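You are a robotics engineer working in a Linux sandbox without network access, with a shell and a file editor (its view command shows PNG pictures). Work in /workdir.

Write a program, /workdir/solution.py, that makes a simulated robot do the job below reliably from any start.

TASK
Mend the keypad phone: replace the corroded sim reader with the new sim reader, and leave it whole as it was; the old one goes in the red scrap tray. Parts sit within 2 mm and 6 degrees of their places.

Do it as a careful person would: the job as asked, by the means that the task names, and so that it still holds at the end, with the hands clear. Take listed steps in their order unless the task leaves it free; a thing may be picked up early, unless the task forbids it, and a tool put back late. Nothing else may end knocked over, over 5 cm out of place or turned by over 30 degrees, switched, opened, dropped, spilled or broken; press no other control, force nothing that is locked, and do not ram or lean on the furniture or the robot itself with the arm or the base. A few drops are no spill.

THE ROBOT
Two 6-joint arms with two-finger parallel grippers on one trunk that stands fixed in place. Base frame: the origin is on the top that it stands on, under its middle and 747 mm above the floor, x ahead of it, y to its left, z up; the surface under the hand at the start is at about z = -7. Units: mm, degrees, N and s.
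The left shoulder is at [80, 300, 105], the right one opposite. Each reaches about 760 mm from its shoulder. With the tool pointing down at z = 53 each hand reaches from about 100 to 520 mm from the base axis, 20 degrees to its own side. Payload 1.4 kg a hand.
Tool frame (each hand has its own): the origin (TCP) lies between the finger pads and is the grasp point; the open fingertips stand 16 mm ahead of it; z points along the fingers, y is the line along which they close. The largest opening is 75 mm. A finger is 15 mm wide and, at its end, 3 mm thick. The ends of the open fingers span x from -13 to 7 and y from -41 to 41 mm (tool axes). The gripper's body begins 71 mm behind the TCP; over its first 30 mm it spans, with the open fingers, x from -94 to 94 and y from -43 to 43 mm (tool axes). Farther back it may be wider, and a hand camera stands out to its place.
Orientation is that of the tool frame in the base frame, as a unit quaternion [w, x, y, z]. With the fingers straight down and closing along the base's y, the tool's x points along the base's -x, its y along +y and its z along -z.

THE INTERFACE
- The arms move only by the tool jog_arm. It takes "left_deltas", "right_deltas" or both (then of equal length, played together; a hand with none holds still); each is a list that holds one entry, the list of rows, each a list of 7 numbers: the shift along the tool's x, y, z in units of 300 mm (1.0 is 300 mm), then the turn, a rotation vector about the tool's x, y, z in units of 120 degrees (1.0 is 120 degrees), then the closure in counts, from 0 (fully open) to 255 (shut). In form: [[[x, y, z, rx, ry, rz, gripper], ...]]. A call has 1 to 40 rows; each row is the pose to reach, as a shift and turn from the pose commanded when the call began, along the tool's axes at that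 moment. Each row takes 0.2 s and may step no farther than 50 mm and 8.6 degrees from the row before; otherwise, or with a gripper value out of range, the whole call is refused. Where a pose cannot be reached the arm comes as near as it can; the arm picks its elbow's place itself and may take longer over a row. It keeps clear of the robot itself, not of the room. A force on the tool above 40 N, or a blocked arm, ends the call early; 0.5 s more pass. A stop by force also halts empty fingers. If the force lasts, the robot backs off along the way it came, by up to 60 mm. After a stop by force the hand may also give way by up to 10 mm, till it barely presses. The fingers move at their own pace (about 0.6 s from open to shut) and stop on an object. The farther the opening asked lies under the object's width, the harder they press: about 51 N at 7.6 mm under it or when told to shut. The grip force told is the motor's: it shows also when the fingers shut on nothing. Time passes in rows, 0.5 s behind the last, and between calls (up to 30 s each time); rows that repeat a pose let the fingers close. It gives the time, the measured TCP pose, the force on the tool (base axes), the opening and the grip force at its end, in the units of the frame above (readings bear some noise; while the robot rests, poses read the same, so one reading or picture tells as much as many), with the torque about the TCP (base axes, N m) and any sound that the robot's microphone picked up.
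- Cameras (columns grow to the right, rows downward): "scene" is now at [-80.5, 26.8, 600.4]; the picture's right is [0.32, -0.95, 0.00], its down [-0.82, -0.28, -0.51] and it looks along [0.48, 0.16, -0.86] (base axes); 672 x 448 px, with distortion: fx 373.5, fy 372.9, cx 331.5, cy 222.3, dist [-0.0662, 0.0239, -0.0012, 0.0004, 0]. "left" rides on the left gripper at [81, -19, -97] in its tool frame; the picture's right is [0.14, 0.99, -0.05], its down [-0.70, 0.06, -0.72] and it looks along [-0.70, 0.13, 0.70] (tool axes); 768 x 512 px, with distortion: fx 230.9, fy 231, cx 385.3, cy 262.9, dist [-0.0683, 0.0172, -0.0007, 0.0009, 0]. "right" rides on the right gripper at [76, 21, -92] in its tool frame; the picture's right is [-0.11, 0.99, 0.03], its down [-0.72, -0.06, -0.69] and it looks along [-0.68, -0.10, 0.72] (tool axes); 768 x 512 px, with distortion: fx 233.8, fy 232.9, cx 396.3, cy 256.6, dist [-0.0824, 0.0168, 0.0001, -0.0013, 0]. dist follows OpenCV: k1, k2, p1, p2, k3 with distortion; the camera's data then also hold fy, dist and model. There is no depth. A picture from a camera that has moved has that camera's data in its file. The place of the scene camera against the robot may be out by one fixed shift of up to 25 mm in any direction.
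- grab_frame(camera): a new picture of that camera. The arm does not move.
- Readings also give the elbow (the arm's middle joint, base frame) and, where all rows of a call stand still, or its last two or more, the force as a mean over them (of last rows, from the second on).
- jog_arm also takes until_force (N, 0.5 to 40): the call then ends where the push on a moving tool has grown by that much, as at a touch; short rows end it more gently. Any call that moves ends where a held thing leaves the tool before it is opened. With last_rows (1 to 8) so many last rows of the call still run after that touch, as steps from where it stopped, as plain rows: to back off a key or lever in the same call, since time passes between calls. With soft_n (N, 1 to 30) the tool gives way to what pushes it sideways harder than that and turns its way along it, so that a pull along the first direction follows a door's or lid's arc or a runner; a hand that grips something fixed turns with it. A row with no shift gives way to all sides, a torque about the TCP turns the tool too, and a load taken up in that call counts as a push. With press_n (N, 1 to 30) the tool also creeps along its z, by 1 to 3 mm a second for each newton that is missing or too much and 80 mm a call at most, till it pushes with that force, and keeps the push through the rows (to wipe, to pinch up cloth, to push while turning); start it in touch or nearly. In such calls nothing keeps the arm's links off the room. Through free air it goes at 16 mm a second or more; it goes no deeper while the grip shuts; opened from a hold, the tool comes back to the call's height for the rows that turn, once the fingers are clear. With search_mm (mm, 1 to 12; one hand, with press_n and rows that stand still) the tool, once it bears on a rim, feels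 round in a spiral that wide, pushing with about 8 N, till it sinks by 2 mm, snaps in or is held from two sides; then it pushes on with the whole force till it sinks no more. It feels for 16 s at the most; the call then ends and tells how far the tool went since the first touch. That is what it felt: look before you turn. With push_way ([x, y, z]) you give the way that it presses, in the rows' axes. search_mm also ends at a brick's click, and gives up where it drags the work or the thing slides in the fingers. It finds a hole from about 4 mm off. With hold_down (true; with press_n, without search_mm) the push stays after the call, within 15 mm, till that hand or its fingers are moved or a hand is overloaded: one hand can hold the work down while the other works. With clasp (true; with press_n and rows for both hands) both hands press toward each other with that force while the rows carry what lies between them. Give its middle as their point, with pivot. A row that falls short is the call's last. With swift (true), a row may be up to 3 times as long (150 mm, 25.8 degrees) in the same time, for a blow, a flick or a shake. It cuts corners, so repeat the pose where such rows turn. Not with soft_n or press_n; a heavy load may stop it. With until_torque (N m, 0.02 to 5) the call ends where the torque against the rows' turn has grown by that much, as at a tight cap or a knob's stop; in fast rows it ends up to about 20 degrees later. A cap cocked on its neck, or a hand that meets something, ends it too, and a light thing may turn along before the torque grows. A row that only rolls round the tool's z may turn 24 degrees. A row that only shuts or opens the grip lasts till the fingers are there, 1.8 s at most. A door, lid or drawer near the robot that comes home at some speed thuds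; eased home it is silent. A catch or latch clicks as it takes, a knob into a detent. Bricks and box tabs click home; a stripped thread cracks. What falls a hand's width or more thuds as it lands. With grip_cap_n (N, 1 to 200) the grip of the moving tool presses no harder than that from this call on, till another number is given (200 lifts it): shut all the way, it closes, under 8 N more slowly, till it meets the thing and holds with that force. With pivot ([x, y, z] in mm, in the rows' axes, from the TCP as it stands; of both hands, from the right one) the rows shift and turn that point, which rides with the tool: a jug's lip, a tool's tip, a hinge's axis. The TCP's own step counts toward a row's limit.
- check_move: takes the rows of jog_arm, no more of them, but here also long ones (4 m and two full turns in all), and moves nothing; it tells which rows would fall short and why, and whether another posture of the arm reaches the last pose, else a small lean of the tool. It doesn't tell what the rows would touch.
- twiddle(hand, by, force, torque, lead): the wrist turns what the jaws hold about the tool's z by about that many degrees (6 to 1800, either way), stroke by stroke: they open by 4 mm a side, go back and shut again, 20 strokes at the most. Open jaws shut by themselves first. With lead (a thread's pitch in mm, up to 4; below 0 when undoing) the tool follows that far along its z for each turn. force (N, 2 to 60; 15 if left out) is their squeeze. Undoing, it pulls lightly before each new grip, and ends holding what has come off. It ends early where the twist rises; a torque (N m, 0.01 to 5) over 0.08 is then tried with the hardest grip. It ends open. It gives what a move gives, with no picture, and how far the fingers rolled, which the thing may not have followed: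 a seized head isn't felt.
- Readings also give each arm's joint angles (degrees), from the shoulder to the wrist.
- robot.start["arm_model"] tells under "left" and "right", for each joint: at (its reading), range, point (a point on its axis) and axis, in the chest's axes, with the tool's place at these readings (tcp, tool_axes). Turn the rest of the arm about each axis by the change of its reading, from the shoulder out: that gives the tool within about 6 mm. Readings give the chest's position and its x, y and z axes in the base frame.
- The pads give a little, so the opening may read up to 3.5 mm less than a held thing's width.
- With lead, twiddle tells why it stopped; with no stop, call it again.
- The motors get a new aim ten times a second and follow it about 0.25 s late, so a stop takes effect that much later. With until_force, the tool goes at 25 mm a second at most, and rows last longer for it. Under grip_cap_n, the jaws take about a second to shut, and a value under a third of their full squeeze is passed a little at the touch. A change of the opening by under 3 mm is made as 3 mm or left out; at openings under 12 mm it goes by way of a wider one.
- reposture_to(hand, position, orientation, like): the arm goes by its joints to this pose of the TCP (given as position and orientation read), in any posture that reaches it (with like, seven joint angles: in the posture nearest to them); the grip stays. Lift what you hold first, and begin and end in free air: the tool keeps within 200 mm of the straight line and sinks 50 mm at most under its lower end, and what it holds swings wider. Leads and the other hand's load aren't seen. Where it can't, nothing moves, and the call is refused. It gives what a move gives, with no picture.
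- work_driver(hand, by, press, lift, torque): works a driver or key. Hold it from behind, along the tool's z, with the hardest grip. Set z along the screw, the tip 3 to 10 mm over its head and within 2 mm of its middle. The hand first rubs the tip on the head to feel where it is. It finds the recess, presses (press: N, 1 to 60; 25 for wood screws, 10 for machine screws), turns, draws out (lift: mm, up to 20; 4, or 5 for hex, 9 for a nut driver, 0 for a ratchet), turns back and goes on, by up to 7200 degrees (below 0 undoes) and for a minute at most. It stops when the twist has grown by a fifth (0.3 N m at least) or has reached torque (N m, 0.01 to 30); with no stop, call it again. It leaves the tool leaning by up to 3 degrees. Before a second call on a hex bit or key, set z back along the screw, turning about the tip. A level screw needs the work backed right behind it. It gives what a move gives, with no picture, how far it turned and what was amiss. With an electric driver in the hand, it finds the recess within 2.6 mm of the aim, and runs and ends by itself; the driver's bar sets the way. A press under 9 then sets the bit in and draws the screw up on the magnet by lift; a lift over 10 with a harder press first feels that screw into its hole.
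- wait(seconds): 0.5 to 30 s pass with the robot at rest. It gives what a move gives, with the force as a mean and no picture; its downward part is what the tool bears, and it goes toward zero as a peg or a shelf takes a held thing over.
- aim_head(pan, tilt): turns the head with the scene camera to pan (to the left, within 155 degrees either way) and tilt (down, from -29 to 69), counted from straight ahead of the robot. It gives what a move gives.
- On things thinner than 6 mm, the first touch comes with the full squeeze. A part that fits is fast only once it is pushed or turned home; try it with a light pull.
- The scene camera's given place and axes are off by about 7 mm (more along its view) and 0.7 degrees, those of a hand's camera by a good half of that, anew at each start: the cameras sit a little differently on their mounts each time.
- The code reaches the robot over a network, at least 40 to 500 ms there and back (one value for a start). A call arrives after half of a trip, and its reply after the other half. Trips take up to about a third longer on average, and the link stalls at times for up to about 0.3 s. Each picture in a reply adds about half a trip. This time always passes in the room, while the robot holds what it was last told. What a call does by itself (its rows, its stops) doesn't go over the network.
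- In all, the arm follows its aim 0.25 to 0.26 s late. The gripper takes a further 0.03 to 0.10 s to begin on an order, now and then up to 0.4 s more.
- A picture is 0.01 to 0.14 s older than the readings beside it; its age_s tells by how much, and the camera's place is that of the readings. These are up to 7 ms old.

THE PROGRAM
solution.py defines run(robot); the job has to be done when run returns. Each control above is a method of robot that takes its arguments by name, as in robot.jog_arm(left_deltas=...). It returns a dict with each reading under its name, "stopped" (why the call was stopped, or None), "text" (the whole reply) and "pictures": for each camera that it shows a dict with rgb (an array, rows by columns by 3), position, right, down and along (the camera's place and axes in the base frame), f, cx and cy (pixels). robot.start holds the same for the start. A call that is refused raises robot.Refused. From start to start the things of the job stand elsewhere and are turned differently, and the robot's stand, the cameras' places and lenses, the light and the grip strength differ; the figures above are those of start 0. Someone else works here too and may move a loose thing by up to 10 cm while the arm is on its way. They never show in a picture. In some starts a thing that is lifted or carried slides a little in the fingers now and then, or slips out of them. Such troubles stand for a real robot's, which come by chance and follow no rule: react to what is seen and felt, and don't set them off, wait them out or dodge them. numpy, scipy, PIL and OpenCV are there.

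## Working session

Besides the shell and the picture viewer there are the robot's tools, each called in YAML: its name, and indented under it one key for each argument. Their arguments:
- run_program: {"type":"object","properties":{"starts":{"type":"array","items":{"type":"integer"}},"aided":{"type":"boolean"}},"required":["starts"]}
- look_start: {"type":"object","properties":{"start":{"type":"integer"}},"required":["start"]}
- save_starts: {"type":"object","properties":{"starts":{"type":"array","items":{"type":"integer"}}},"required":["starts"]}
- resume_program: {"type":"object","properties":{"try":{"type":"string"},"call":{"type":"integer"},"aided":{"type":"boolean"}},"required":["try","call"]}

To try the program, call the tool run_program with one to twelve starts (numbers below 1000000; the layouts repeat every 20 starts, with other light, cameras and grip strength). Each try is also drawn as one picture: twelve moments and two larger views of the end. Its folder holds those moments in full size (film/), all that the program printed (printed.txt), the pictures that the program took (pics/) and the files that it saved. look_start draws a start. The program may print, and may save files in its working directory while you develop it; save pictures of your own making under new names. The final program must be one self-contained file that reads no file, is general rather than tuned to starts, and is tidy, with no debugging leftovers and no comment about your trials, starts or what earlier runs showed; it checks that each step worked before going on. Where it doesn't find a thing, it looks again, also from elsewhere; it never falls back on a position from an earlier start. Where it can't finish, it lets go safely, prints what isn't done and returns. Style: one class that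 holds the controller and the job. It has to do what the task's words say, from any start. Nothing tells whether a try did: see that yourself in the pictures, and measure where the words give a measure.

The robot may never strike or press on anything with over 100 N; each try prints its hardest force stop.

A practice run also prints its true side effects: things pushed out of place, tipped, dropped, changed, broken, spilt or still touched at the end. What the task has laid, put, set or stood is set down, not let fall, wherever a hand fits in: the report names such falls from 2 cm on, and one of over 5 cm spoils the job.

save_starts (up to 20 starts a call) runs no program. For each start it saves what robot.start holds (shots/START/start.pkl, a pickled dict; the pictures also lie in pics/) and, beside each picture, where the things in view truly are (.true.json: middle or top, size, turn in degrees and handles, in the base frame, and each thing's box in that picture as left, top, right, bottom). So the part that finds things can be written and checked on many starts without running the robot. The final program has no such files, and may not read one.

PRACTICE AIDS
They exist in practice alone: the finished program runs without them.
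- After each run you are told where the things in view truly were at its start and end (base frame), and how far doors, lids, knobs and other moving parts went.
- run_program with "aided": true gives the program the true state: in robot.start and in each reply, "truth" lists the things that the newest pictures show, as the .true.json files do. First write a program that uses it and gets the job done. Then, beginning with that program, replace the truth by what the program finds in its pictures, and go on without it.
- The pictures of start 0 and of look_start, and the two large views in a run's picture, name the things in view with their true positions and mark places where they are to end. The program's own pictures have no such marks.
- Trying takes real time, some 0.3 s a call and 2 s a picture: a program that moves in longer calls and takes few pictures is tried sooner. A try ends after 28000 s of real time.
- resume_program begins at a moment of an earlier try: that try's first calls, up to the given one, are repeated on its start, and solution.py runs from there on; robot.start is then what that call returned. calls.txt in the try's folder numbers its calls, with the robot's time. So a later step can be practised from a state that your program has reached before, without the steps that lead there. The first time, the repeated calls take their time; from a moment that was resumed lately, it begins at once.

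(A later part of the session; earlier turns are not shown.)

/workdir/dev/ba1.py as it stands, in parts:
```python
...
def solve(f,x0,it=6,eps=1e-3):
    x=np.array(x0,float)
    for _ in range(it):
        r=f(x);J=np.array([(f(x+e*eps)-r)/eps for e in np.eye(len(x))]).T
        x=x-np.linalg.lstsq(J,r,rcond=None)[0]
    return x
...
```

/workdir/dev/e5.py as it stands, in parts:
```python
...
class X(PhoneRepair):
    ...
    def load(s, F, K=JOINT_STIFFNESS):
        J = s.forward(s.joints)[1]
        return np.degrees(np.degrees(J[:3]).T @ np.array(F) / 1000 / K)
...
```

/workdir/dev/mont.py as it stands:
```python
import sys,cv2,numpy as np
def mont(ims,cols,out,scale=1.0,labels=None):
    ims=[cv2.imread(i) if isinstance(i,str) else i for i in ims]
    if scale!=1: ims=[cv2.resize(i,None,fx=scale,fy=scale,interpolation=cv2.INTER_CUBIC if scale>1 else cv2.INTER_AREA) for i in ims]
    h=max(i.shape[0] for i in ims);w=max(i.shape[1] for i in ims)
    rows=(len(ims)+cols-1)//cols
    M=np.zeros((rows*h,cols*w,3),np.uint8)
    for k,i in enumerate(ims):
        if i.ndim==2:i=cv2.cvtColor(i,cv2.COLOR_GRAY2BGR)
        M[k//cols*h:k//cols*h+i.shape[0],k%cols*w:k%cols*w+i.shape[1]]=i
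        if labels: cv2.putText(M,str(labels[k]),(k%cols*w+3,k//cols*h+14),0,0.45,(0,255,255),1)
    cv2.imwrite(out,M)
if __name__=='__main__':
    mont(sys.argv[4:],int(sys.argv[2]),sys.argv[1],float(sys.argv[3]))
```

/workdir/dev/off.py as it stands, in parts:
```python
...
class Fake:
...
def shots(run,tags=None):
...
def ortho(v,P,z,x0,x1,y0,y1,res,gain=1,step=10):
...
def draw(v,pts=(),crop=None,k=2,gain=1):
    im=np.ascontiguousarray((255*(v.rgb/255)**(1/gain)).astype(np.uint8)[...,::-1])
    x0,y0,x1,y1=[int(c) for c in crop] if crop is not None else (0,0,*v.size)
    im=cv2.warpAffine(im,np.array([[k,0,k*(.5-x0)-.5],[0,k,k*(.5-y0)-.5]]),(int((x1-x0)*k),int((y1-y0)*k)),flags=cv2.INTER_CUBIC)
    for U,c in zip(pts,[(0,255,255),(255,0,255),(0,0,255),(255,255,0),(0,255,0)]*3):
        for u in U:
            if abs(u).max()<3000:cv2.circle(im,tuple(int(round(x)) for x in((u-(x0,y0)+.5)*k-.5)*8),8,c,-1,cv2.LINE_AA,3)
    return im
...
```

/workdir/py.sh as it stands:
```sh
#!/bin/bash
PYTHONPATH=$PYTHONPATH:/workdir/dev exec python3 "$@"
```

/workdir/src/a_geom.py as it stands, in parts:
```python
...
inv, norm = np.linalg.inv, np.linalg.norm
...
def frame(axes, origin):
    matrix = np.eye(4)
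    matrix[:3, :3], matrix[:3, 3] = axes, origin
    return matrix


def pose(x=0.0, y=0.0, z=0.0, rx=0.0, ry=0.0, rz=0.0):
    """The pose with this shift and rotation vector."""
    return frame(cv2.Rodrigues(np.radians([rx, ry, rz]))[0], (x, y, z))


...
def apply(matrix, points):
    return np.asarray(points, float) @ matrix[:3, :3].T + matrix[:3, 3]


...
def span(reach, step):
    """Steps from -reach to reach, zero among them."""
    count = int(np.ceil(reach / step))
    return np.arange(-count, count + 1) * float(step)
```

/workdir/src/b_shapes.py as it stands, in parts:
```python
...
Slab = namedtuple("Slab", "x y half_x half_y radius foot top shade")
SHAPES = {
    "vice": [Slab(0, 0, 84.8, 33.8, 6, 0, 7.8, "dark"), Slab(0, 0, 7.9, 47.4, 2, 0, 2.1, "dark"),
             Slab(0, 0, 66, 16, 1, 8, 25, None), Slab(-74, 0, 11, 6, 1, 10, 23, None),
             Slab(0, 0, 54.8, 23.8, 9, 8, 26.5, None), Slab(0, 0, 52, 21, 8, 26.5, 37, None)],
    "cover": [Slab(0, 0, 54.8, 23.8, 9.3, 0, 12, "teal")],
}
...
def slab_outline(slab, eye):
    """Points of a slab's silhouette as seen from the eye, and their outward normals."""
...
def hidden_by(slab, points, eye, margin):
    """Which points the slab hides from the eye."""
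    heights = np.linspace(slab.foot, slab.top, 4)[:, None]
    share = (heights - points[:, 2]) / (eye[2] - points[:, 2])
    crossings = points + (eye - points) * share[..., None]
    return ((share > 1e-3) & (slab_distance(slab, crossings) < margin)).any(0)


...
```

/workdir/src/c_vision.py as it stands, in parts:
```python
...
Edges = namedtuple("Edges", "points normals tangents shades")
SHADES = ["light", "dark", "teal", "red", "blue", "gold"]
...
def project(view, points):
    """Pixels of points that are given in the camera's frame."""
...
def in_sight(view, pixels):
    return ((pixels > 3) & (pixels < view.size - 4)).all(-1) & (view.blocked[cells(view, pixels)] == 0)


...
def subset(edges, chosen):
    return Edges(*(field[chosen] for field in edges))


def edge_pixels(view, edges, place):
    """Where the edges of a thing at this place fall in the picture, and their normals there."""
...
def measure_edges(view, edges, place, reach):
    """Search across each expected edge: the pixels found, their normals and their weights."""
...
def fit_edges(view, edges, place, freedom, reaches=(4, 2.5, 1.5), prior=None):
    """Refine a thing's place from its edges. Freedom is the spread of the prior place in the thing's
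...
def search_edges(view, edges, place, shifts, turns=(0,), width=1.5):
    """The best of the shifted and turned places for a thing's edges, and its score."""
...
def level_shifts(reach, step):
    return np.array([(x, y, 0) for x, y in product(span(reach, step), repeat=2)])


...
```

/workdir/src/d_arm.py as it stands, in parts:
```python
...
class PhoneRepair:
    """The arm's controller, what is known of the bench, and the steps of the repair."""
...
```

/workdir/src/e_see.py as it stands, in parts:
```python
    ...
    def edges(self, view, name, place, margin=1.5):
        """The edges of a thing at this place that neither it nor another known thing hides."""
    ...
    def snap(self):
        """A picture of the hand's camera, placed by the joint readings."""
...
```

View /workdir/v/a.png

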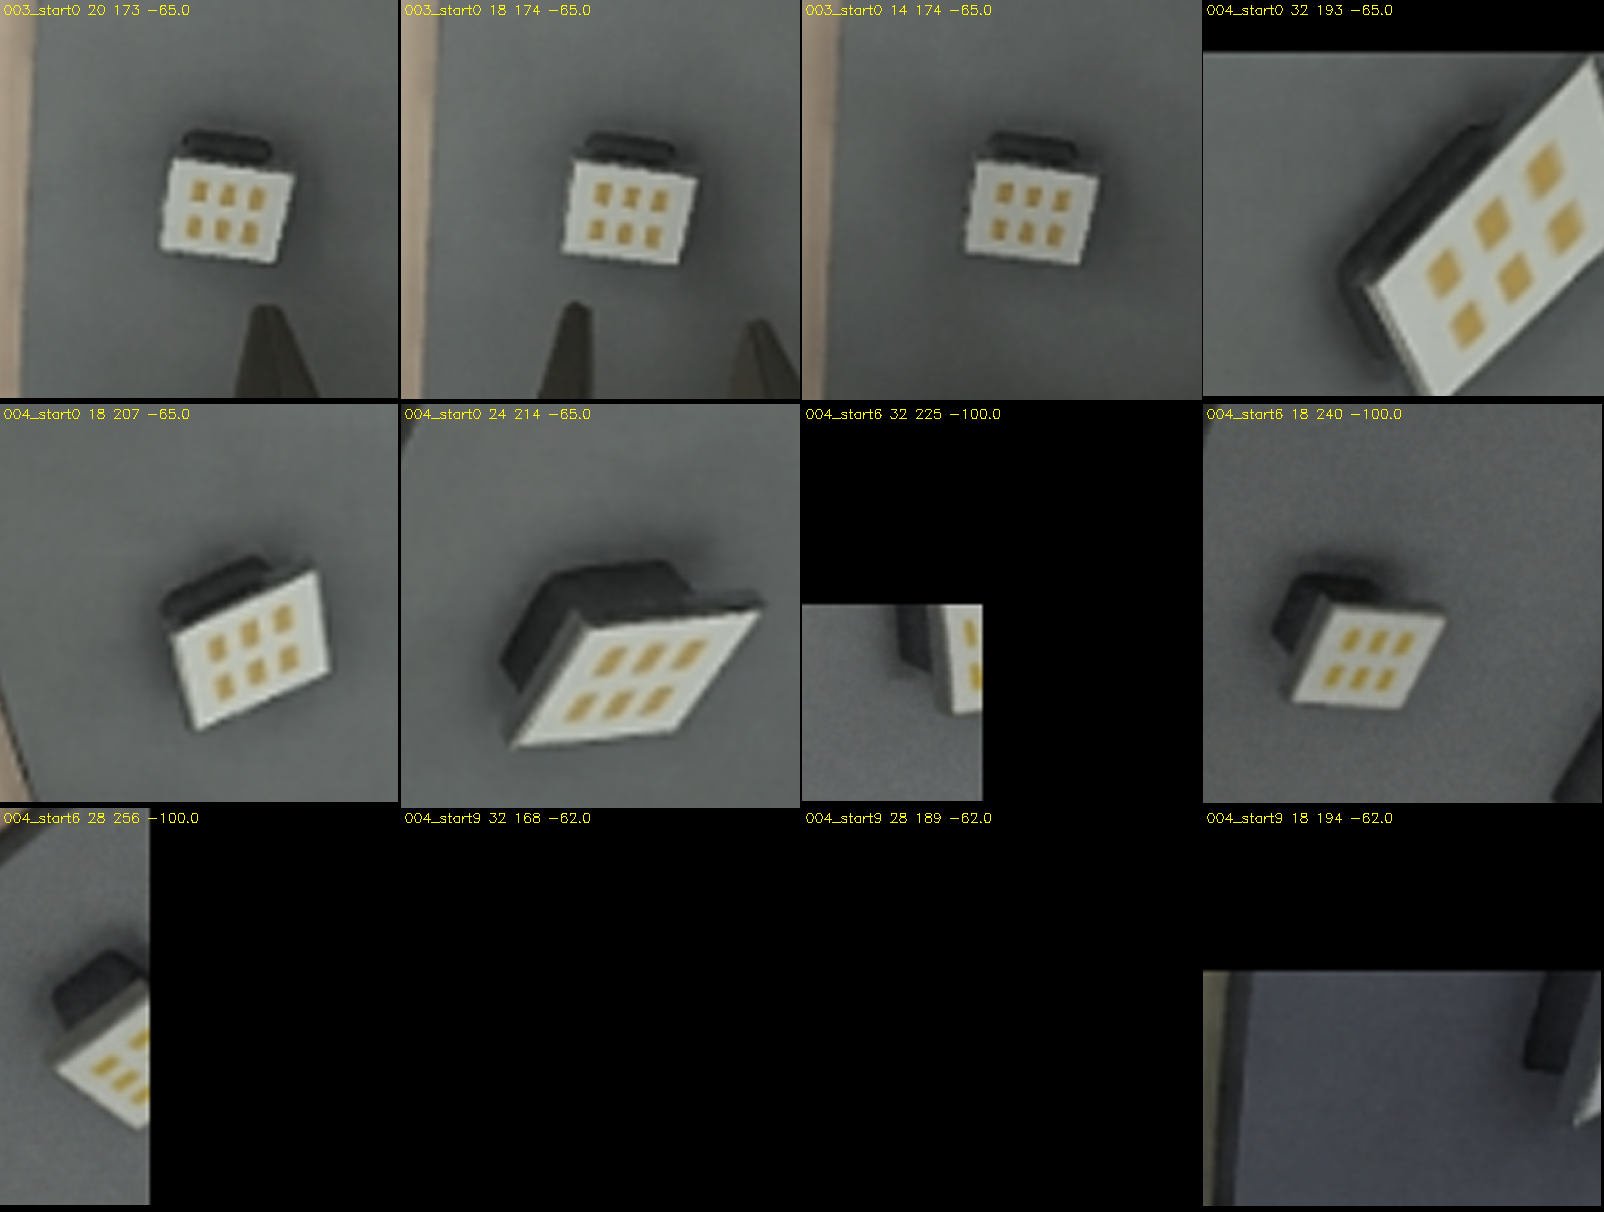

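```bash
cd /workdir && cat > dev/shape.py <<'E'
"""multi-view refinement of slab parameters. model(x)->{name:[Slab]} ; obs=[(job,view,name,place)]"""
from off import *
import off
def rim_of(slab,eye):
    pts,nor=slab_outline(slab,eye);core=np.array([slab.half_x,slab.half_y])-slab.radius
    pl=(pts[:,:2]-(slab.x,slab.y)-slab.radius*nor[:,:2])/np.where(core>1e-6,core,1)
    return pl,nor,pts[:,2]<slab.top-1e-9
def pts_of(slab,rim):
    pl,nor,foot=rim;core=np.array([slab.half_x,slab.half_y])-slab.radius
    return np.c_[(slab.x,slab.y)+pl*core+slab.radius*nor[:,:2],np.where(foot,slab.foot,slab.top)]
def refine(model,x0,obs,rounds=(3,2,1.5),sd=2.):
    keys=list(x0);x=np.array([x0[k] for k in keys],float);xi=x.copy();M=lambda x:model(SimpleNamespace(**dict(zip(keys,x))))
    poses=[inv(v.camera)@P for j,v,n,P in obs];poses=[frame(m[:3,:3],m[:3,3]/o[0].scale) for m,o in zip(poses,obs)]
    for reach in rounds:
        data=[]
        for (j,v,name,P),m in zip(obs,poses):
            sl=M(x)[name];eye=inv(m)[:3,3];D=[]
            for k,s in enumerate(sl):
                if not s.shade:continue
                rim=rim_of(s,eye);p=pts_of(s,rim);ok=np.ones(len(p),bool)
                for o in sl:
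                    if o is not s and o.top>o.foot:ok&=~hidden_by(o,p,eye,1.)
                e=Edges(p,rim[1],np.cross(rim[1],(0,0,1)),np.full(len(p),SHADES.index(s.shade)))
                ok&=in_sight(v,edge_pixels(v,e,v.camera@m)[0])
                if ok.sum()<2:continue
                f,n,w=measure_edges(v,subset(e,ok),v.camera@m,reach);D.append((k,[r[ok] for r in rim],f,n,w))
            data.append(D)
        def res(i,sl,m):
            return np.concatenate([((project(obs[i][1],apply(m,pts_of(sl[k],rim)))-f)*n).sum(1) for k,rim,f,n,w in data[i]])
        for it in range(4):
            H=np.eye(len(x))/sd**2;g=(x-xi)/sd**2;back=[];Ms=[M(x+d) for d in np.eye(len(x))*.01];M0=M(x);stat={}
            for i,m in enumerate(poses):
                name=obs[i][2];r=res(i,M0[name],m);w0=np.concatenate([d[4] for d in data[i]]);w=w0/(1+(r/(.3*reach))**2)**2*4
                A=np.array([res(i,mm[name],m)-r for mm in Ms]).T/.01;B=np.array([res(i,M0[name],m@pose(*d))-r for d in np.eye(6)*.01]).T/.01
                BB=inv((B.T*w)@B+1e-3*np.eye(6));AB=(A.T*w)@B;H+=(A.T*w)@A-AB@BB@AB.T;g+=(A.T*w)@r-AB@BB@((B.T*w)@r);back.append((BB,AB,(B.T*w)@r))
                a=0
                for d in data[i]:
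                    n=len(d[4]);stat.setdefault((name,d[0]),[]).append(np.c_[r[a:a+n],w0[a:a+n]]);a+=n
            dx=-np.linalg.solve(H,g);x=x+dx
            poses=[m@pose(*(-BB@(b+AB.T@dx))) for m,(BB,AB,b) in zip(poses,back)]
    print(' '.join(f'{k}={a:.2f}±{s:.2f}' for k,a,s in zip(keys,x,np.sqrt(np.diag(inv(H))))))
    out=[]
    for k,v in sorted(stat.items()):
        v=np.concatenate(v);ok=(v[:,1]>.2)&(abs(v[:,0])<.8);out.append(f'{k[0]}{k[1]}:{ok.mean():.2f}/{v[ok,0].std():.2f}')
    print(' '.join(out))
    return dict(zip(keys,x)),[v.camera@m for (j,v,n,P),m in zip(obs,poses)]
E
cat > /tmp/a.py <<'E'
from shape import *
def disc(x,y,r,z,sh):return Slab(x,y,r,r,r,z,z,sh)
def flat(x,y,a,b,r,z,sh):return Slab(x,y,a,b,r,z,z,sh)
def model(p):
    vice=[Slab(0,0,p.px,33.8,6,0,p.ph,'dark'),Slab(0,0,p.tx,p.ty,2,0,p.th,'dark')]+SHAPES['vice'][2:4]+[Slab(0, 0, 54.8, 23.8, 9, 8, 26.5, None),Slab(34,0,16,20,4,26.5,35.5,None),Slab(-46,0,5,19,4,26.5,35.5,None)]+[disc(0,s*p.tsy,p.tsr,p.tsz,'light') for s in(-1,1)]
    op=vice+[disc(x,s*p.sy,p.sr,z,'light') for x,z in((p.s1,p.sz1),(p.s2,p.sz),(p.s3,p.sz)) for s in(-1,1)]+[disc(p.lx,0,p.lr,p.lz,'light'),disc(p.lx,0,p.lr2,p.lz2,'dark'),disc(p.kx,0,p.kr,p.kz,'light')]
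    board=flat(p.gx,0,p.ghx,p.ghy,0.01,p.gz,'green')
    return dict(closed=vice+[Slab(p.cx,0,p.chx,p.chy,p.cr,p.cf,p.ct,'teal')],
      open=op+[flat(p.bx,0,p.bhx,p.bhy,.6,p.bz,'light'),flat(p.ux,0,p.uhx,p.uhy,.01,p.uz,'blue')],
      reader=op+[flat(p.rx,0,p.rhx,p.rhy,.3,p.rz,'light')],
      empty=op+[flat(p.ex+a*p.edx,b*p.edy,p.ehx,p.ehy,.01,p.ez,'light') for a in(-1,1) for b in(-1,0,1)])
x0=dict(px=84.8,ph=7.8,tx=7.9,ty=47.4,th=2.1,tsy=40,tsr=3.5,tsz=3,sy=15.5,sr=1.7,s1=-46.5,s2=21.7,s3=44.9,sz1=36.5,sz=36.5,lx=43.2,lr=4.6,lz=36.5,lr2=2.2,lz2=36.5,kx=27.5,kr=7.3,kz=36.5,gx=-13,ghx=20,ghy=16,gz=28.5,cx=0,chx=54.8,chy=23.8,cr=9.3,cf=26.2,ct=38.2,
 bx=-13,bhx=25.8,bhy=16.4,bz=37,ux=8.2,uhx=3.8,uhy=15.7,uz=37,rx=-13,rhx=8,rhy=9.5,rz=31,ex=-13,edx=3,edy=4.5,ehx=1.5,ehy=1.2,ez=27.5)
obs=[]
for run in ['008_start0','008_start6','008_start9']:
  for tag in ['cal','open','reader','empty']:
    J=shots(run,tag)
    if tag=='empty':J=J[2:] if run.endswith('0') else J[-1:] if run.endswith('9') else []
    for j in J:
        v=j.snap();P=j.places['vice'];p=P
        if tag=='cal':
            if j is J[0]:continue
            p=search_edges(v,j.edges(v,'vice',p),p,level_shifts(8,1),span(4,2),2)[0]
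            p,sh=fit_edges(v,j.edges(v,'vice',p),p,np.array([9,9,9,3,3,3]),(8,6,4,2.5,1.5))
        p,sh=fit_edges(v,j.edges(v,'vice',p),p,np.array([3,3,3,.5,.5,.5]),(6,4,2.5,1.5))
        if sh>.7:obs.append((j,v,{'cal':'closed'}.get(tag,tag),p))
x,Ps=refine(model,x0,obs)
pickle.dump([(o[0].run_name,o[0].i,o[2],P) for o,P in zip(obs,Ps)],open('dev/poses8.pkl','wb'))
ims=[ortho(o[1],P,29,-27,1,-14,14,14,1.2,2) for o,P in zip(obs,Ps) if o[2]=='empty' or (o[2]=='reader' and o[0].run_name[-1] in '06')]
mont(ims[:12],4,'v/a.png')
E
time ./py.sh /tmp/a.py
```

```text
px=85.13±0.03 ph=7.66±0.08 tx=7.92±0.03 ty=47.54±0.02 th=1.79±0.10 tsy=39.81±0.02 tsr=3.58±0.01 tsz=3.62±0.06 sy=15.50±0.01 sr=1.34±0.01 s1=-46.96±0.04 s2=21.36±0.06 s3=44.60±0.06 sz1=36.63±0.07 sz=36.74±0.08 lx=42.71±0.06 lr=4.28±0.01 lz=36.74±0.07 lr2=2.36±0.02 lz2=36.81±0.08 kx=27.21±0.05 kr=7.19±0.01 kz=36.70±0.07 gx=-13.00±2.00 ghx=20.00±2.00 ghy=16.00±2.00 gz=28.50±2.00 cx=-0.01±0.11 chx=55.29±0.11 chy=24.11±0.03 cr=8.93±0.20 cf=26.20±2.00 ct=37.84±0.11 bx=-13.28±0.04 bhx=25.67±0.02 bhy=16.33±0.01 bz=36.63±0.07 ux=7.82±0.06 uhx=4.31±0.01 uhy=15.70±0.03 uz=36.90±0.08 rx=-13.55±0.04 rhx=7.60±0.01 rhy=9.07±0.01 rz=31.28±0.07 ex=-13.53±0.05 edx=2.90±0.03 edy=4.84±0.03 ehx=1.46±0.03 ehy=0.97±0.03 ez=27.53±0.11
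closed0:0.95/0.20 closed1:0.96/0.27 closed7:0.94/0.25 closed8:1.00/0.23 closed9:0.89/0.20 empty0:1.00/0.09 empty1:0.93/0.18 empty7:0.71/0.29 empty8:0.94/0.21 empty9:0.79/0.18 empty10:0.96/0.20 empty11:0.58/0.33 empty12:0.46/0.24 empty13:0.94/0.20 empty14:1.00/0.13 empty15:1.00/0.11 empty16:1.00/0.11 empty17:0.94/0.13 empty18:1.00/0.06 empty19:1.00/0.08 empty20:1.00/0.05 empty21:1.00/0.08 empty22:1.00/0.08 empty23:1.00/0.06 open0:0.94/0.17 open1:0.94/0.24 open7:0.87/0.30 open8:0.95/0.28 open9:0.79/0.24 open10:0.90/0.21 open11:0.93/0.20 open12:1.00/0.17 open13:1.00/0.14 open14:1.00/0.15 open15:1.00/0.12 open16:1.00/0.13 open17:1.00/0.15 open18:0.98/0.24 open19:0.81/0.18 reader0:0.94/0.18 reader1:0.94/0.25 reader7:0.86/0.30 reader8:0.95/0.28 reader9:0.78/0.19 reader10:0.89/0.21 reader11:0.96/0.20 reader12:1.00/0.20 reader13:1.00/0.14 reader14:1.00/0.18 reader15:1.00/0.14 reader16:1.00/0.14 reader17:1.00/0.14 reader18:0.95/0.25
real	0m18.837s
user	0m17.954s
sys	0m0.896s
```

View /workdir/v/a.png

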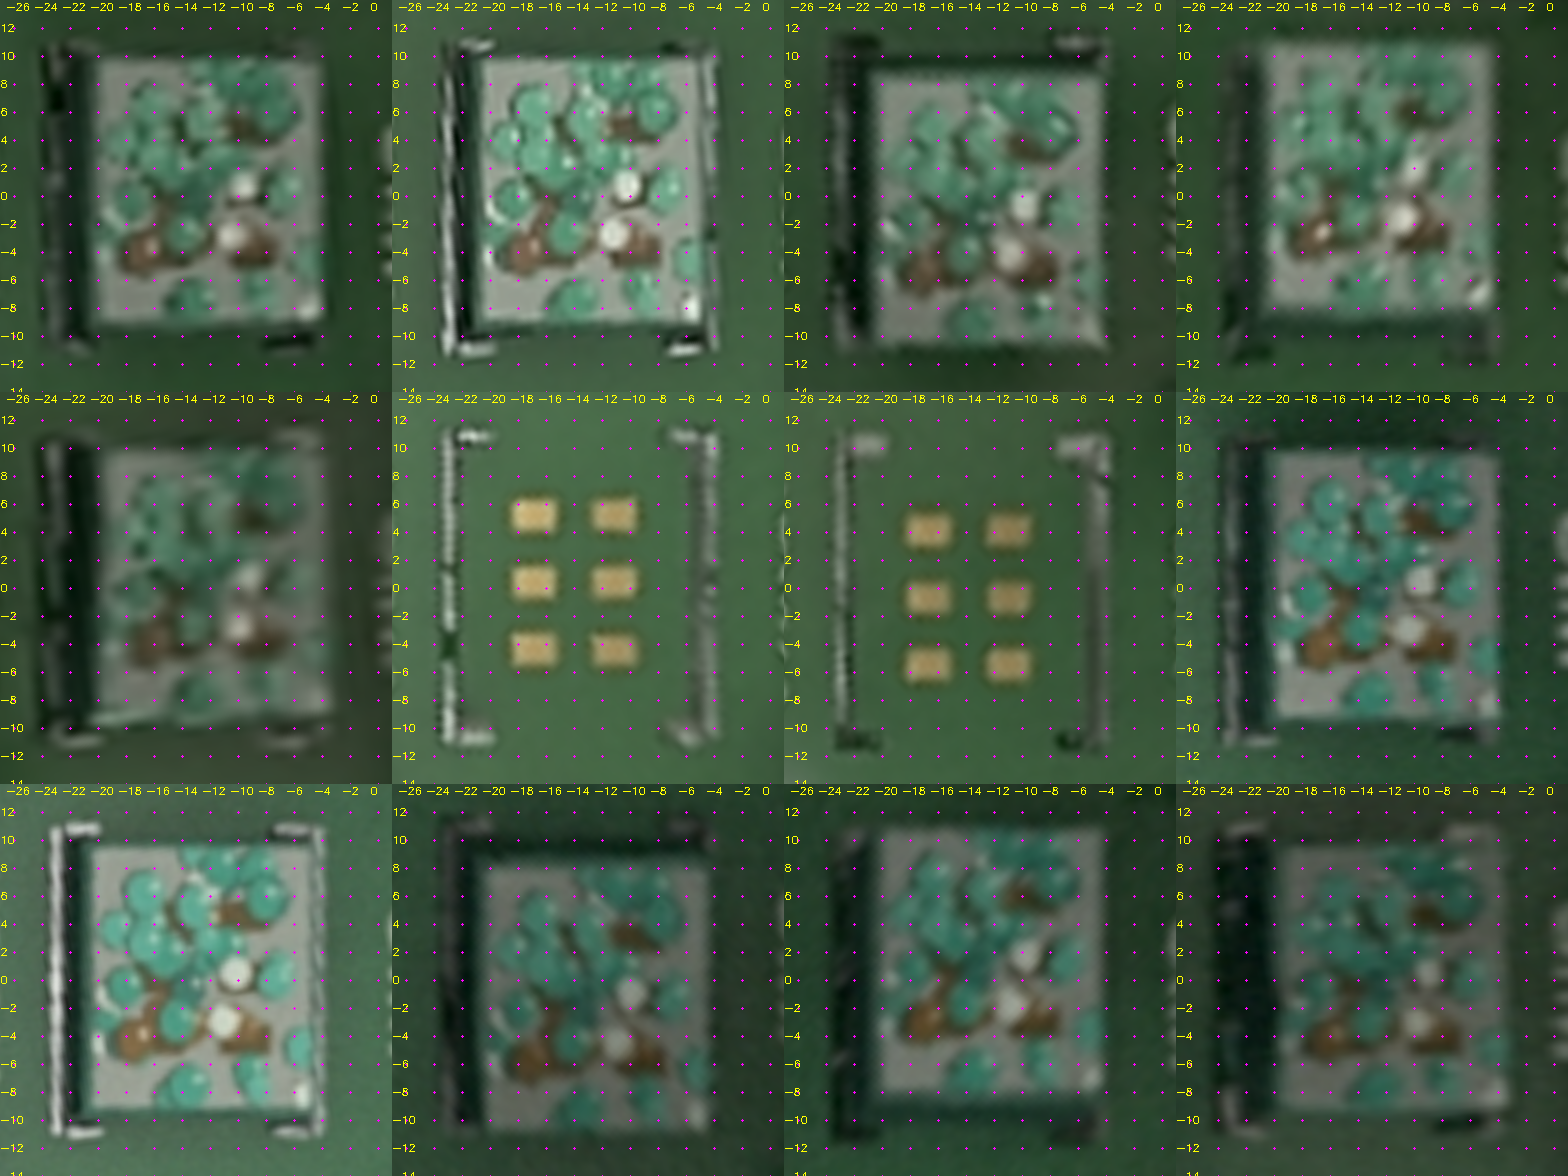

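```bash
cd /workdir
cat > /tmp/a.py <<'E'
from off import *
ims=[];lab=[]
for run in ['008_start0','008_start6','008_start9']:
    J=shots(run,'parked')+shots(run,'held')[:1]+shots(run,'touch')[1:2]
    for j in J:
        ims.append(draw(j.snap(),k=.62));lab.append(f'{run} {j.tag} {j.i}')
mont(ims,4,'v/a.png',labels=lab)
ims=[]
for run,i,n,P in pickle.load(open('dev/poses8.pkl','rb')):
    if n=='closed':
        ims.append(ortho(shots(run,[i])[0].snap(),P,37.85,-62,62,-28,28,5,1.2))
mont(ims[1::2],3,'v/b.png')
E
./py.sh /tmp/a.py
```

```text
(no output)
```

View /workdir/v/a.png

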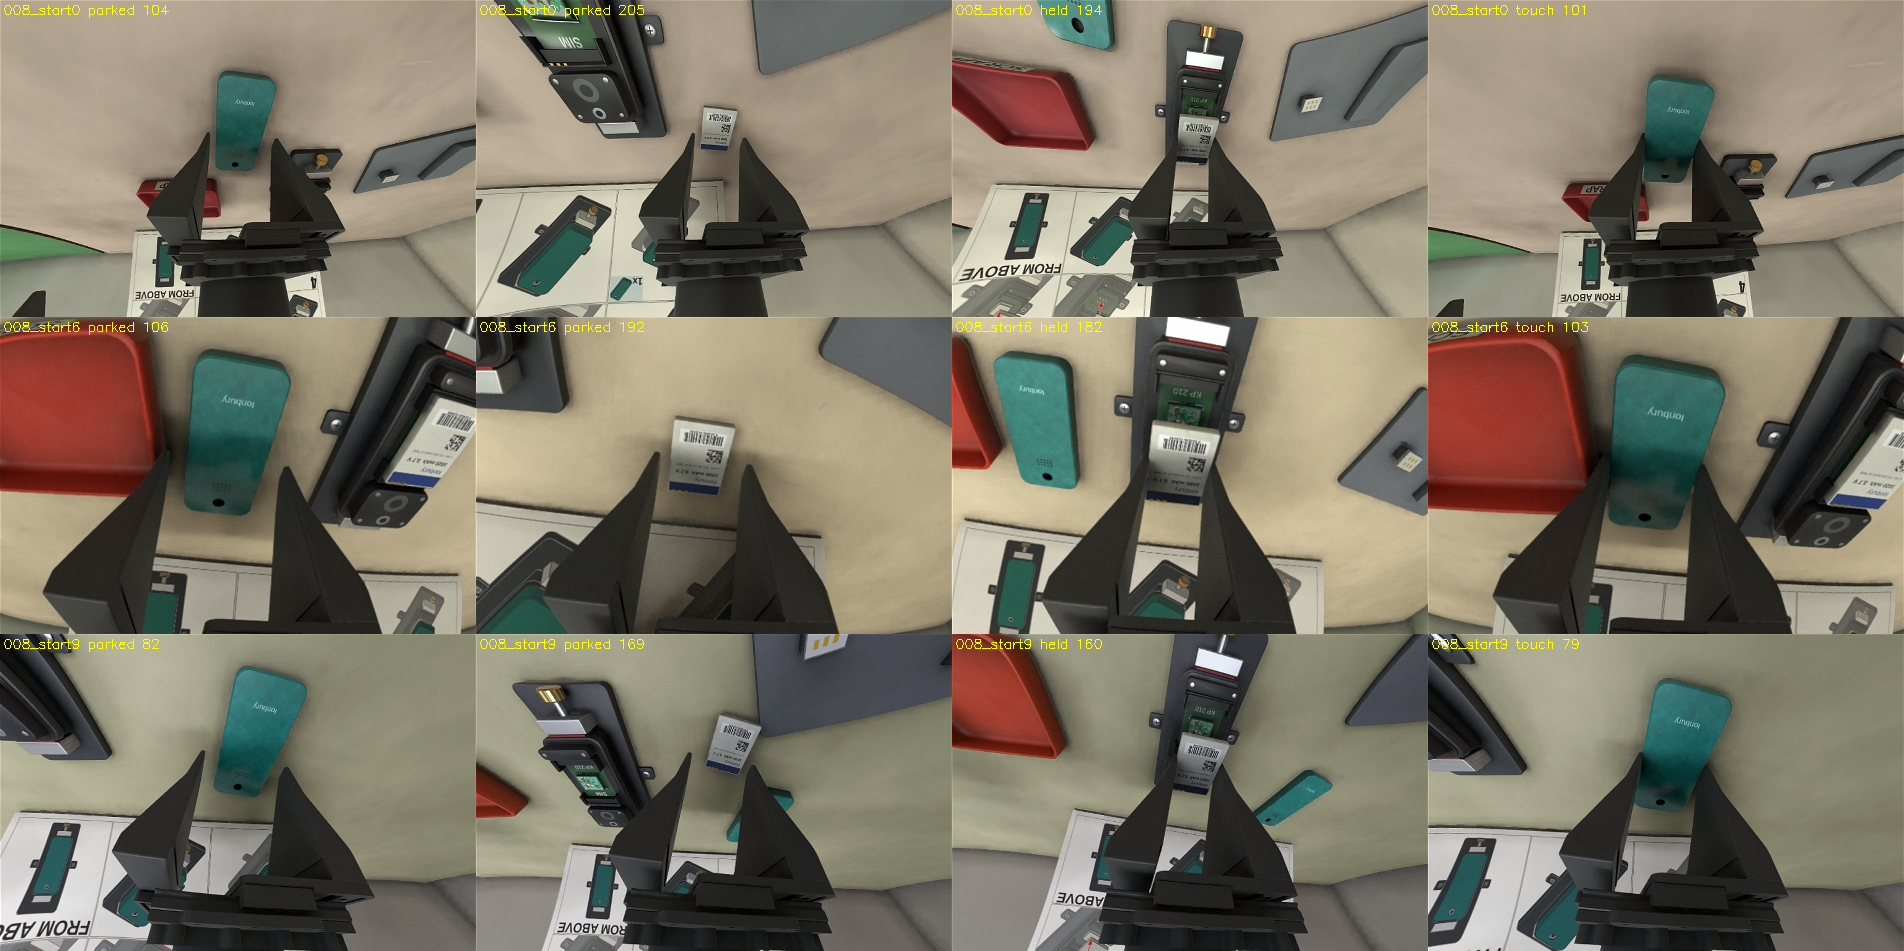

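View /workdir/v/b.png

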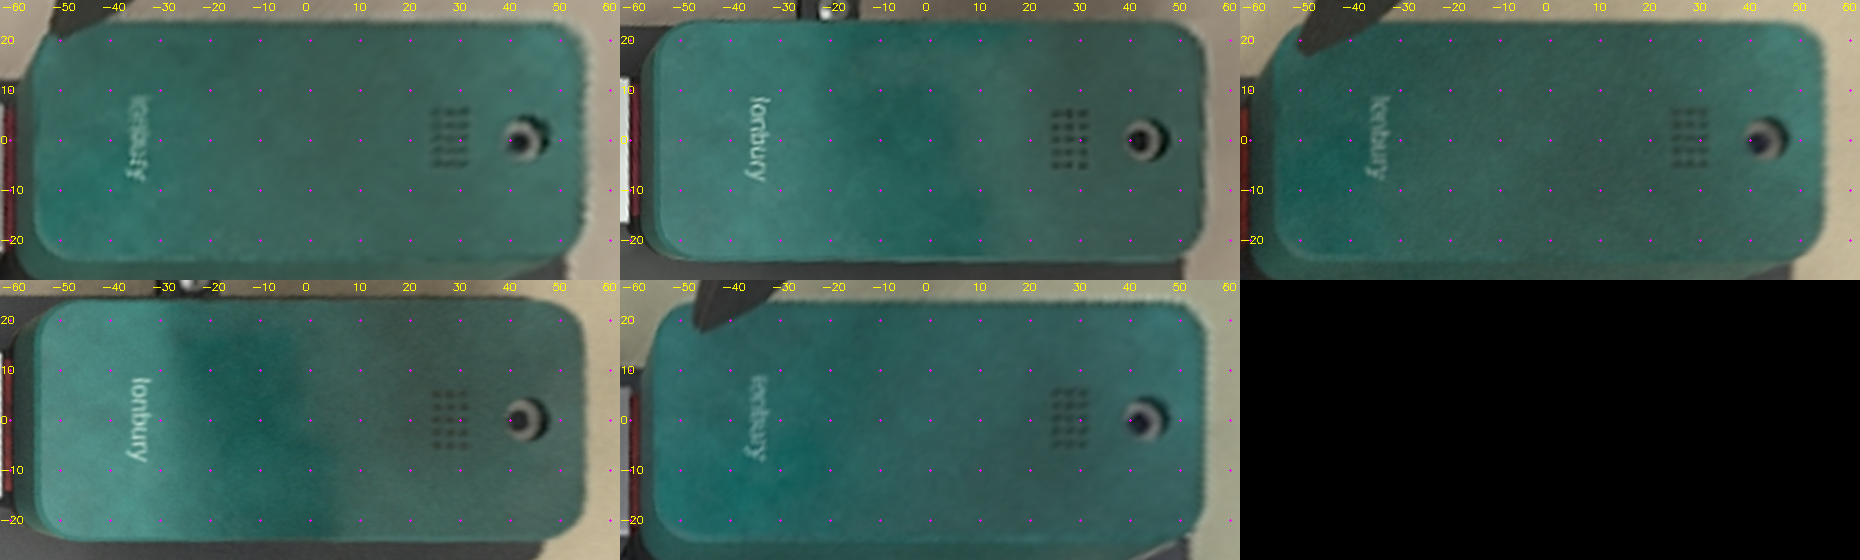

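```bash
cd /workdir && cat dev/plot.py && cat > /tmp/a.py <<'E'
from off import *
def trace(run):
    log=pickle.load(open(f'runs/{run}/log.pkl','rb'));j=PhoneRepair(Fake(log[0][1]));out=[]
    for i in range(1,len(log)-1):
        r=log[i][1]
        if r['call']!='jog_arm':continue
        a=pickle.loads(r['state']);b=pickle.loads(log[i+1][1]['state'])
        out.append((i,a['aim'],a['joints'],b['aim'],b['joints'],b['droop'],b['slack'],r['left_ft_force'],r['time_s']))
    return out
T=trace('008_start0')
for i,a0,q0,a1,q1,d,s,F,t in T:
    if 34<i<66:print(i,'%.1f'%t,'lead',a1-q0,'moved',q1-q0,'lag',a1-q1,'droop',d)
ims=[]
for run in ['008_start0','008_start6','008_start9']:
    T=[t for t in trace(run) if abs(t[3]-t[4]).max()<1.6 and t[0]>8 and t[0]<270]
    for k in range(6):
        im=np.full((320,320,3),255,np.uint8)
        for g in np.arange(-2,2.1,.5):
            cv2.line(im,(int(160+80*g),0),(int(160+80*g),320),(220,220,220));cv2.line(im,(0,int(160+120*g)),(320,int(160+120*g)),(220,220,220))
        last=0
        for i,a0,q0,a1,q1,d,s,F,t in T:
            same=np.sign((a0-q0)[k])==np.sign((a1-q0)[k]) and abs(last)>.04
            cv2.circle(im,(int(160+80*(a1-q0)[k]),int(160-120*(q1-q0)[k])),2,(0,0,255) if same else (255,0,0),-1);last=(q1-q0)[k]
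        ims.append(im)
mont(ims,6,'v/a.png')
E
./py.sh /tmp/a.py
```

```text
import numpy as np,cv2
COL=[(255,0,0),(0,140,0),(0,0,255),(200,0,200),(0,160,200),(120,120,0),(0,0,0)]
def plot(series,title='',w=500,h=280,dots=True,lines=True):
    im=np.full((h,w,3),255,np.uint8)
    S=[(np.arange(len(s)),np.array(s,float)) if not isinstance(s,tuple) else (np.array(s[0],float),np.array(s[1],float)) for s in series]
    x0=min(np.nanmin(x) for x,y in S);x1=max(np.nanmax(x) for x,y in S)+1e-9;y0=min(np.nanmin(y) for x,y in S);y1=max(np.nanmax(y) for x,y in S)+1e-9
    for k in range(5):
        yy=int(h-20-(h-40)*k/4);cv2.line(im,(50,yy),(w-10,yy),(220,220,220));cv2.putText(im,'%.4g'%(y0+(y1-y0)*k/4),(0,yy+4),0,.35,(0,0,0))
        xx=int(50+(w-60)*k/4);cv2.putText(im,'%.4g'%(x0+(x1-x0)*k/4),(xx-20,h-5),0,.35,(0,0,0))
    for k,(x,y) in enumerate(S):
        P=np.c_[50+(x-x0)/(x1-x0)*(w-60),h-20-(y-y0)/(y1-y0)*(h-40)];P=P[np.isfinite(P).all(1)].astype(np.int32)
        if lines:cv2.polylines(im,[P],False,COL[k%7],1,cv2.LINE_AA)
        if dots:
            for p in P:cv2.circle(im,tuple(int(v) for v in p),2,COL[k%7],-1)
    cv2.putText(im,title,(60,13),0,.45,(0,0,0));return im
35 35.5 lead [ 0.06 -1.34  0.   -0.03  0.99  0.83] moved [-0.07 -0.14 -0.   -0.07  0.18  0.1 ] lag [ 0.13 -1.21  0.    0.05  0.81  0.73] droop [ 0.06 -0.32  0.   -0.03 -0.08  0.1 ]
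36 36.3 lead [ 0.06 -1.25  0.    0.9  -1.11  0.1 ] moved [ 0.07 -0.1  -0.03  0.57 -0.18  0.1 ] lag [-0.01 -1.15  0.03  0.32 -0.93 -0.  ] droop [ 0.06 -0.33  0.   -0.23 -0.06  0.1 ]
37 37.1 lead [ 0.06 -0.33  0.   -1.52  1.04  0.1 ] moved [ 0.   -0.04  0.03 -0.64  0.2  -0.01] lag [ 0.06 -0.28 -0.03 -0.88  0.84  0.11] droop [ 0.06 -0.33  0.   -0.14 -0.06  0.1 ]
38 37.9 lead [ 0.06 -0.33  0.    0.86 -0.06  0.1 ] moved [0.   0.04 0.01 0.18 0.3  0.  ] lag [ 0.06 -0.37 -0.01  0.68 -0.36  0.1 ] droop [ 0.06 -0.33  0.   -0.15 -0.06  0.1 ]
39 38.8 lead [ 0.06 -0.33  0.   -0.15 -1.23  0.83] moved [-0.06 -0.   -0.04  0.06 -0.52  0.01] lag [ 0.12 -0.33  0.04 -0.21 -0.71  0.82] droop [ 0.06 -0.33  0.   -0.15  0.05  0.15]
40 39.6 lead [ 0.06 -0.33  0.   -0.15  1.09  0.87] moved [ 0.03 -0.01  0.04 -0.05  0.28  0.3 ] lag [ 0.03 -0.31 -0.04 -0.1   0.81  0.57] droop [ 0.06 -0.33  0.   -0.15 -0.01  0.07]
41 40.5 lead [ 0.06 -0.33  0.   -0.15 -1.   -0.73] moved [ 0.01 -0.    0.    0.   -0.2  -0.2 ] lag [ 0.05 -0.33 -0.   -0.15 -0.79 -0.53] droop [ 0.06 -0.33  0.   -0.15  0.04  0.07]
42 41.3 lead [ 0.06 -0.33  0.   -0.15  1.06  0.07] moved [-0.03 -0.    0.01  0.01  0.22 -0.2 ] lag [ 0.09 -0.33 -0.01 -0.16  0.85  0.27] droop [ 0.06 -0.33  0.   -0.15  0.    0.07]
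44 42.3 lead [ 0.06 -0.33  0.   -1.11  0.    0.07] moved [-0.04 -0.01 -0.   -0.29  0.02 -0.  ] lag [ 0.1  -0.32  0.   -0.82 -0.02  0.07] droop [ 0.06 -0.33  0.   -0.07  0.    0.07]
45 43.2 lead [ 0.8  -0.33  0.    0.95  1.26  0.88] moved [ 0.28  0.04 -0.01  0.46  0.61  0.2 ] lag [ 0.52 -0.37  0.01  0.49  0.64  0.68] droop [ 0.04 -0.33  0.   -0.2  -0.11  0.07]
46 44.0 lead [ 0.04 -0.33  0.   -1.32 -1.17  0.07] moved [ 0.01 -0.   -0.02 -0.42 -0.11  0.1 ] lag [ 0.03 -0.32  0.02 -0.9  -1.06 -0.03] droop [ 0.04 -0.33  0.   -0.14 -0.14  0.07]
47 44.9 lead [ 0.04 -0.33  0.    0.87 -0.14  0.07] moved [-0.05  0.02 -0.   -0.02 -0.03  0.01] lag [ 0.09 -0.35  0.    0.89 -0.11  0.07] droop [ 0.04 -0.33  0.   -0.05 -0.14  0.07]
48 45.7 lead [ 0.04 -0.33  0.    0.97 -1.13 -0.63] moved [-0.02 -0.01  0.02  0.53 -0.29 -0.11] lag [ 0.06 -0.32 -0.02  0.44 -0.84 -0.52] droop [ 0.04 -0.33  0.   -0.21 -0.05  0.08]
49 46.6 lead [ 0.04 -0.33  0.   -1.42  1.02  0.08] moved [-0.   -0.02  0.   -0.48  0.3   0.1 ] lag [ 0.04 -0.31 -0.   -0.94  0.72 -0.02] droop [ 0.04 -0.33  0.   -0.16 -0.11  0.08]
50 47.5 lead [ 0.04 -0.33  0.    0.8  -1.12  0.08] moved [-0.04  0.01 -0.01  0.08 -0.18 -0.  ] lag [ 0.08 -0.34  0.01  0.72 -0.94  0.08] droop [ 0.04 -0.33  0.   -0.14 -0.08  0.08]
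52 48.5 lead [ 0.04  0.61  1.16 -1.41 -0.08  0.08] moved [ 0.    0.04  0.06 -0.29 -0.21 -0.  ] lag [ 0.04  0.56  1.1  -1.12  0.13  0.08] droop [ 0.04 -0.33  0.   -0.14 -0.08  0.08]
53 49.4 lead [ 0.04  0.65  1.34 -1.45  0.13  0.08] moved [ 0.05 -0.   -0.01 -0.61  0.07  0.01] lag [-0.02  0.65  1.35 -0.84  0.06  0.07] droop [ 0.04 -0.33  0.   -0.14 -0.08  0.08]
54 50.2 lead [-0.02  0.73  1.59 -1.16  0.06  0.07] moved [ 0.01  0.01  0.16 -0.25 -0.   -0.01] lag [-0.02  0.72  1.44 -0.91  0.06  0.07] droop [ 0.04 -0.33  0.   -0.14 -0.08  0.08]
56 51.5 lead [ 0.18 -0.3  -1.98  3.06  0.22 -0.43] moved [ 0.04 -0.07 -1.44  2.23  0.03 -0.1 ] lag [ 0.14 -0.24 -0.54  0.83  0.19 -0.33] droop [ 0.04 -0.33  0.   -0.14 -0.08  0.08]
57 52.7 lead [ 0.04 -0.33  0.   -0.14 -0.08  0.08] moved [-0.03 -0.01  0.03  0.24 -0.04  0.  ] lag [ 0.07 -0.32 -0.03 -0.38 -0.04  0.07] droop [ 0.04 -0.33  0.   -0.14 -0.08  0.08]
58 54.1 lead [ 0.04  1.34  3.6  -4.34 -0.08 -0.6 ] moved [ 0.04  0.2   2.45 -3.45  0.03 -0.  ] lag [-0.    1.15  1.15 -0.89 -0.11 -0.6 ] droop [ 0.04 -0.13  0.14 -0.1  -0.08  0.04]
59 55.2 lead [ 0.04  1.59  0.14  1.07 -0.08  0.04] moved [-0.06  0.87 -0.08  0.64 -0.03  0.  ] lag [ 0.1   0.72  0.22  0.43 -0.05  0.04] droop [ 0.04 -0.12  0.14 -0.24 -0.08  0.04]
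60 56.0 lead [ 0.04  0.8   0.14 -1.31 -1.03 -0.64] moved [ 0.01  0.1   0.06 -0.22 -0.24 -0.01] lag [ 0.04  0.71  0.08 -1.09 -0.8  -0.63] droop [ 0.04 -0.12  0.14 -0.25  0.    0.01]
61 56.8 lead [ 0.04 -0.12  0.14 -1.16  1.09  0.01] moved [-0.06  0.04 -0.04 -0.49  0.17  0.  ] lag [ 0.1  -0.16  0.18 -0.66  0.92  0.01] droop [ 0.04 -0.12  0.14 -0.05  0.01  0.01]
62 57.7 lead [ 0.04 -0.12  0.14  1.24 -1.   -0.71] moved [-0.09 -0.04  0.06  0.4  -0.31 -0.1 ] lag [ 0.13 -0.07  0.08  0.84 -0.68 -0.61] droop [ 0.04 -0.12  0.14 -0.03  0.1   0.  ]
63 58.5 lead [ 0.04 -0.12  0.14 -0.03  0.1  -0.79] moved [-0.01 -0.01  0.02  0.13 -0.09 -0.1 ] lag [ 0.05 -0.11  0.11 -0.16  0.19 -0.68] droop [ 0.04 -0.12  0.14 -0.03  0.1  -0.03]
64 59.3 lead [ 0.04 -0.12  0.14 -1.02  1.13 -0.03] moved [-0.03 -0.03 -0.02 -0.2   0.22 -0.1 ] lag [ 0.07 -0.09  0.16 -0.82  0.92  0.07] droop [ 0.04 -0.12  0.14 -0.01  0.06 -0.03]
65 60.2 lead [ 0.04 -0.12  0.14 -0.01 -0.99 -0.03] moved [ 0.16  0.03 -0.02 -0.04 -0.13  0.01] lag [-0.12 -0.15  0.16  0.04 -0.85 -0.05] droop [ 0.04 -0.12  0.14 -0.01  0.06 -0.03]
```

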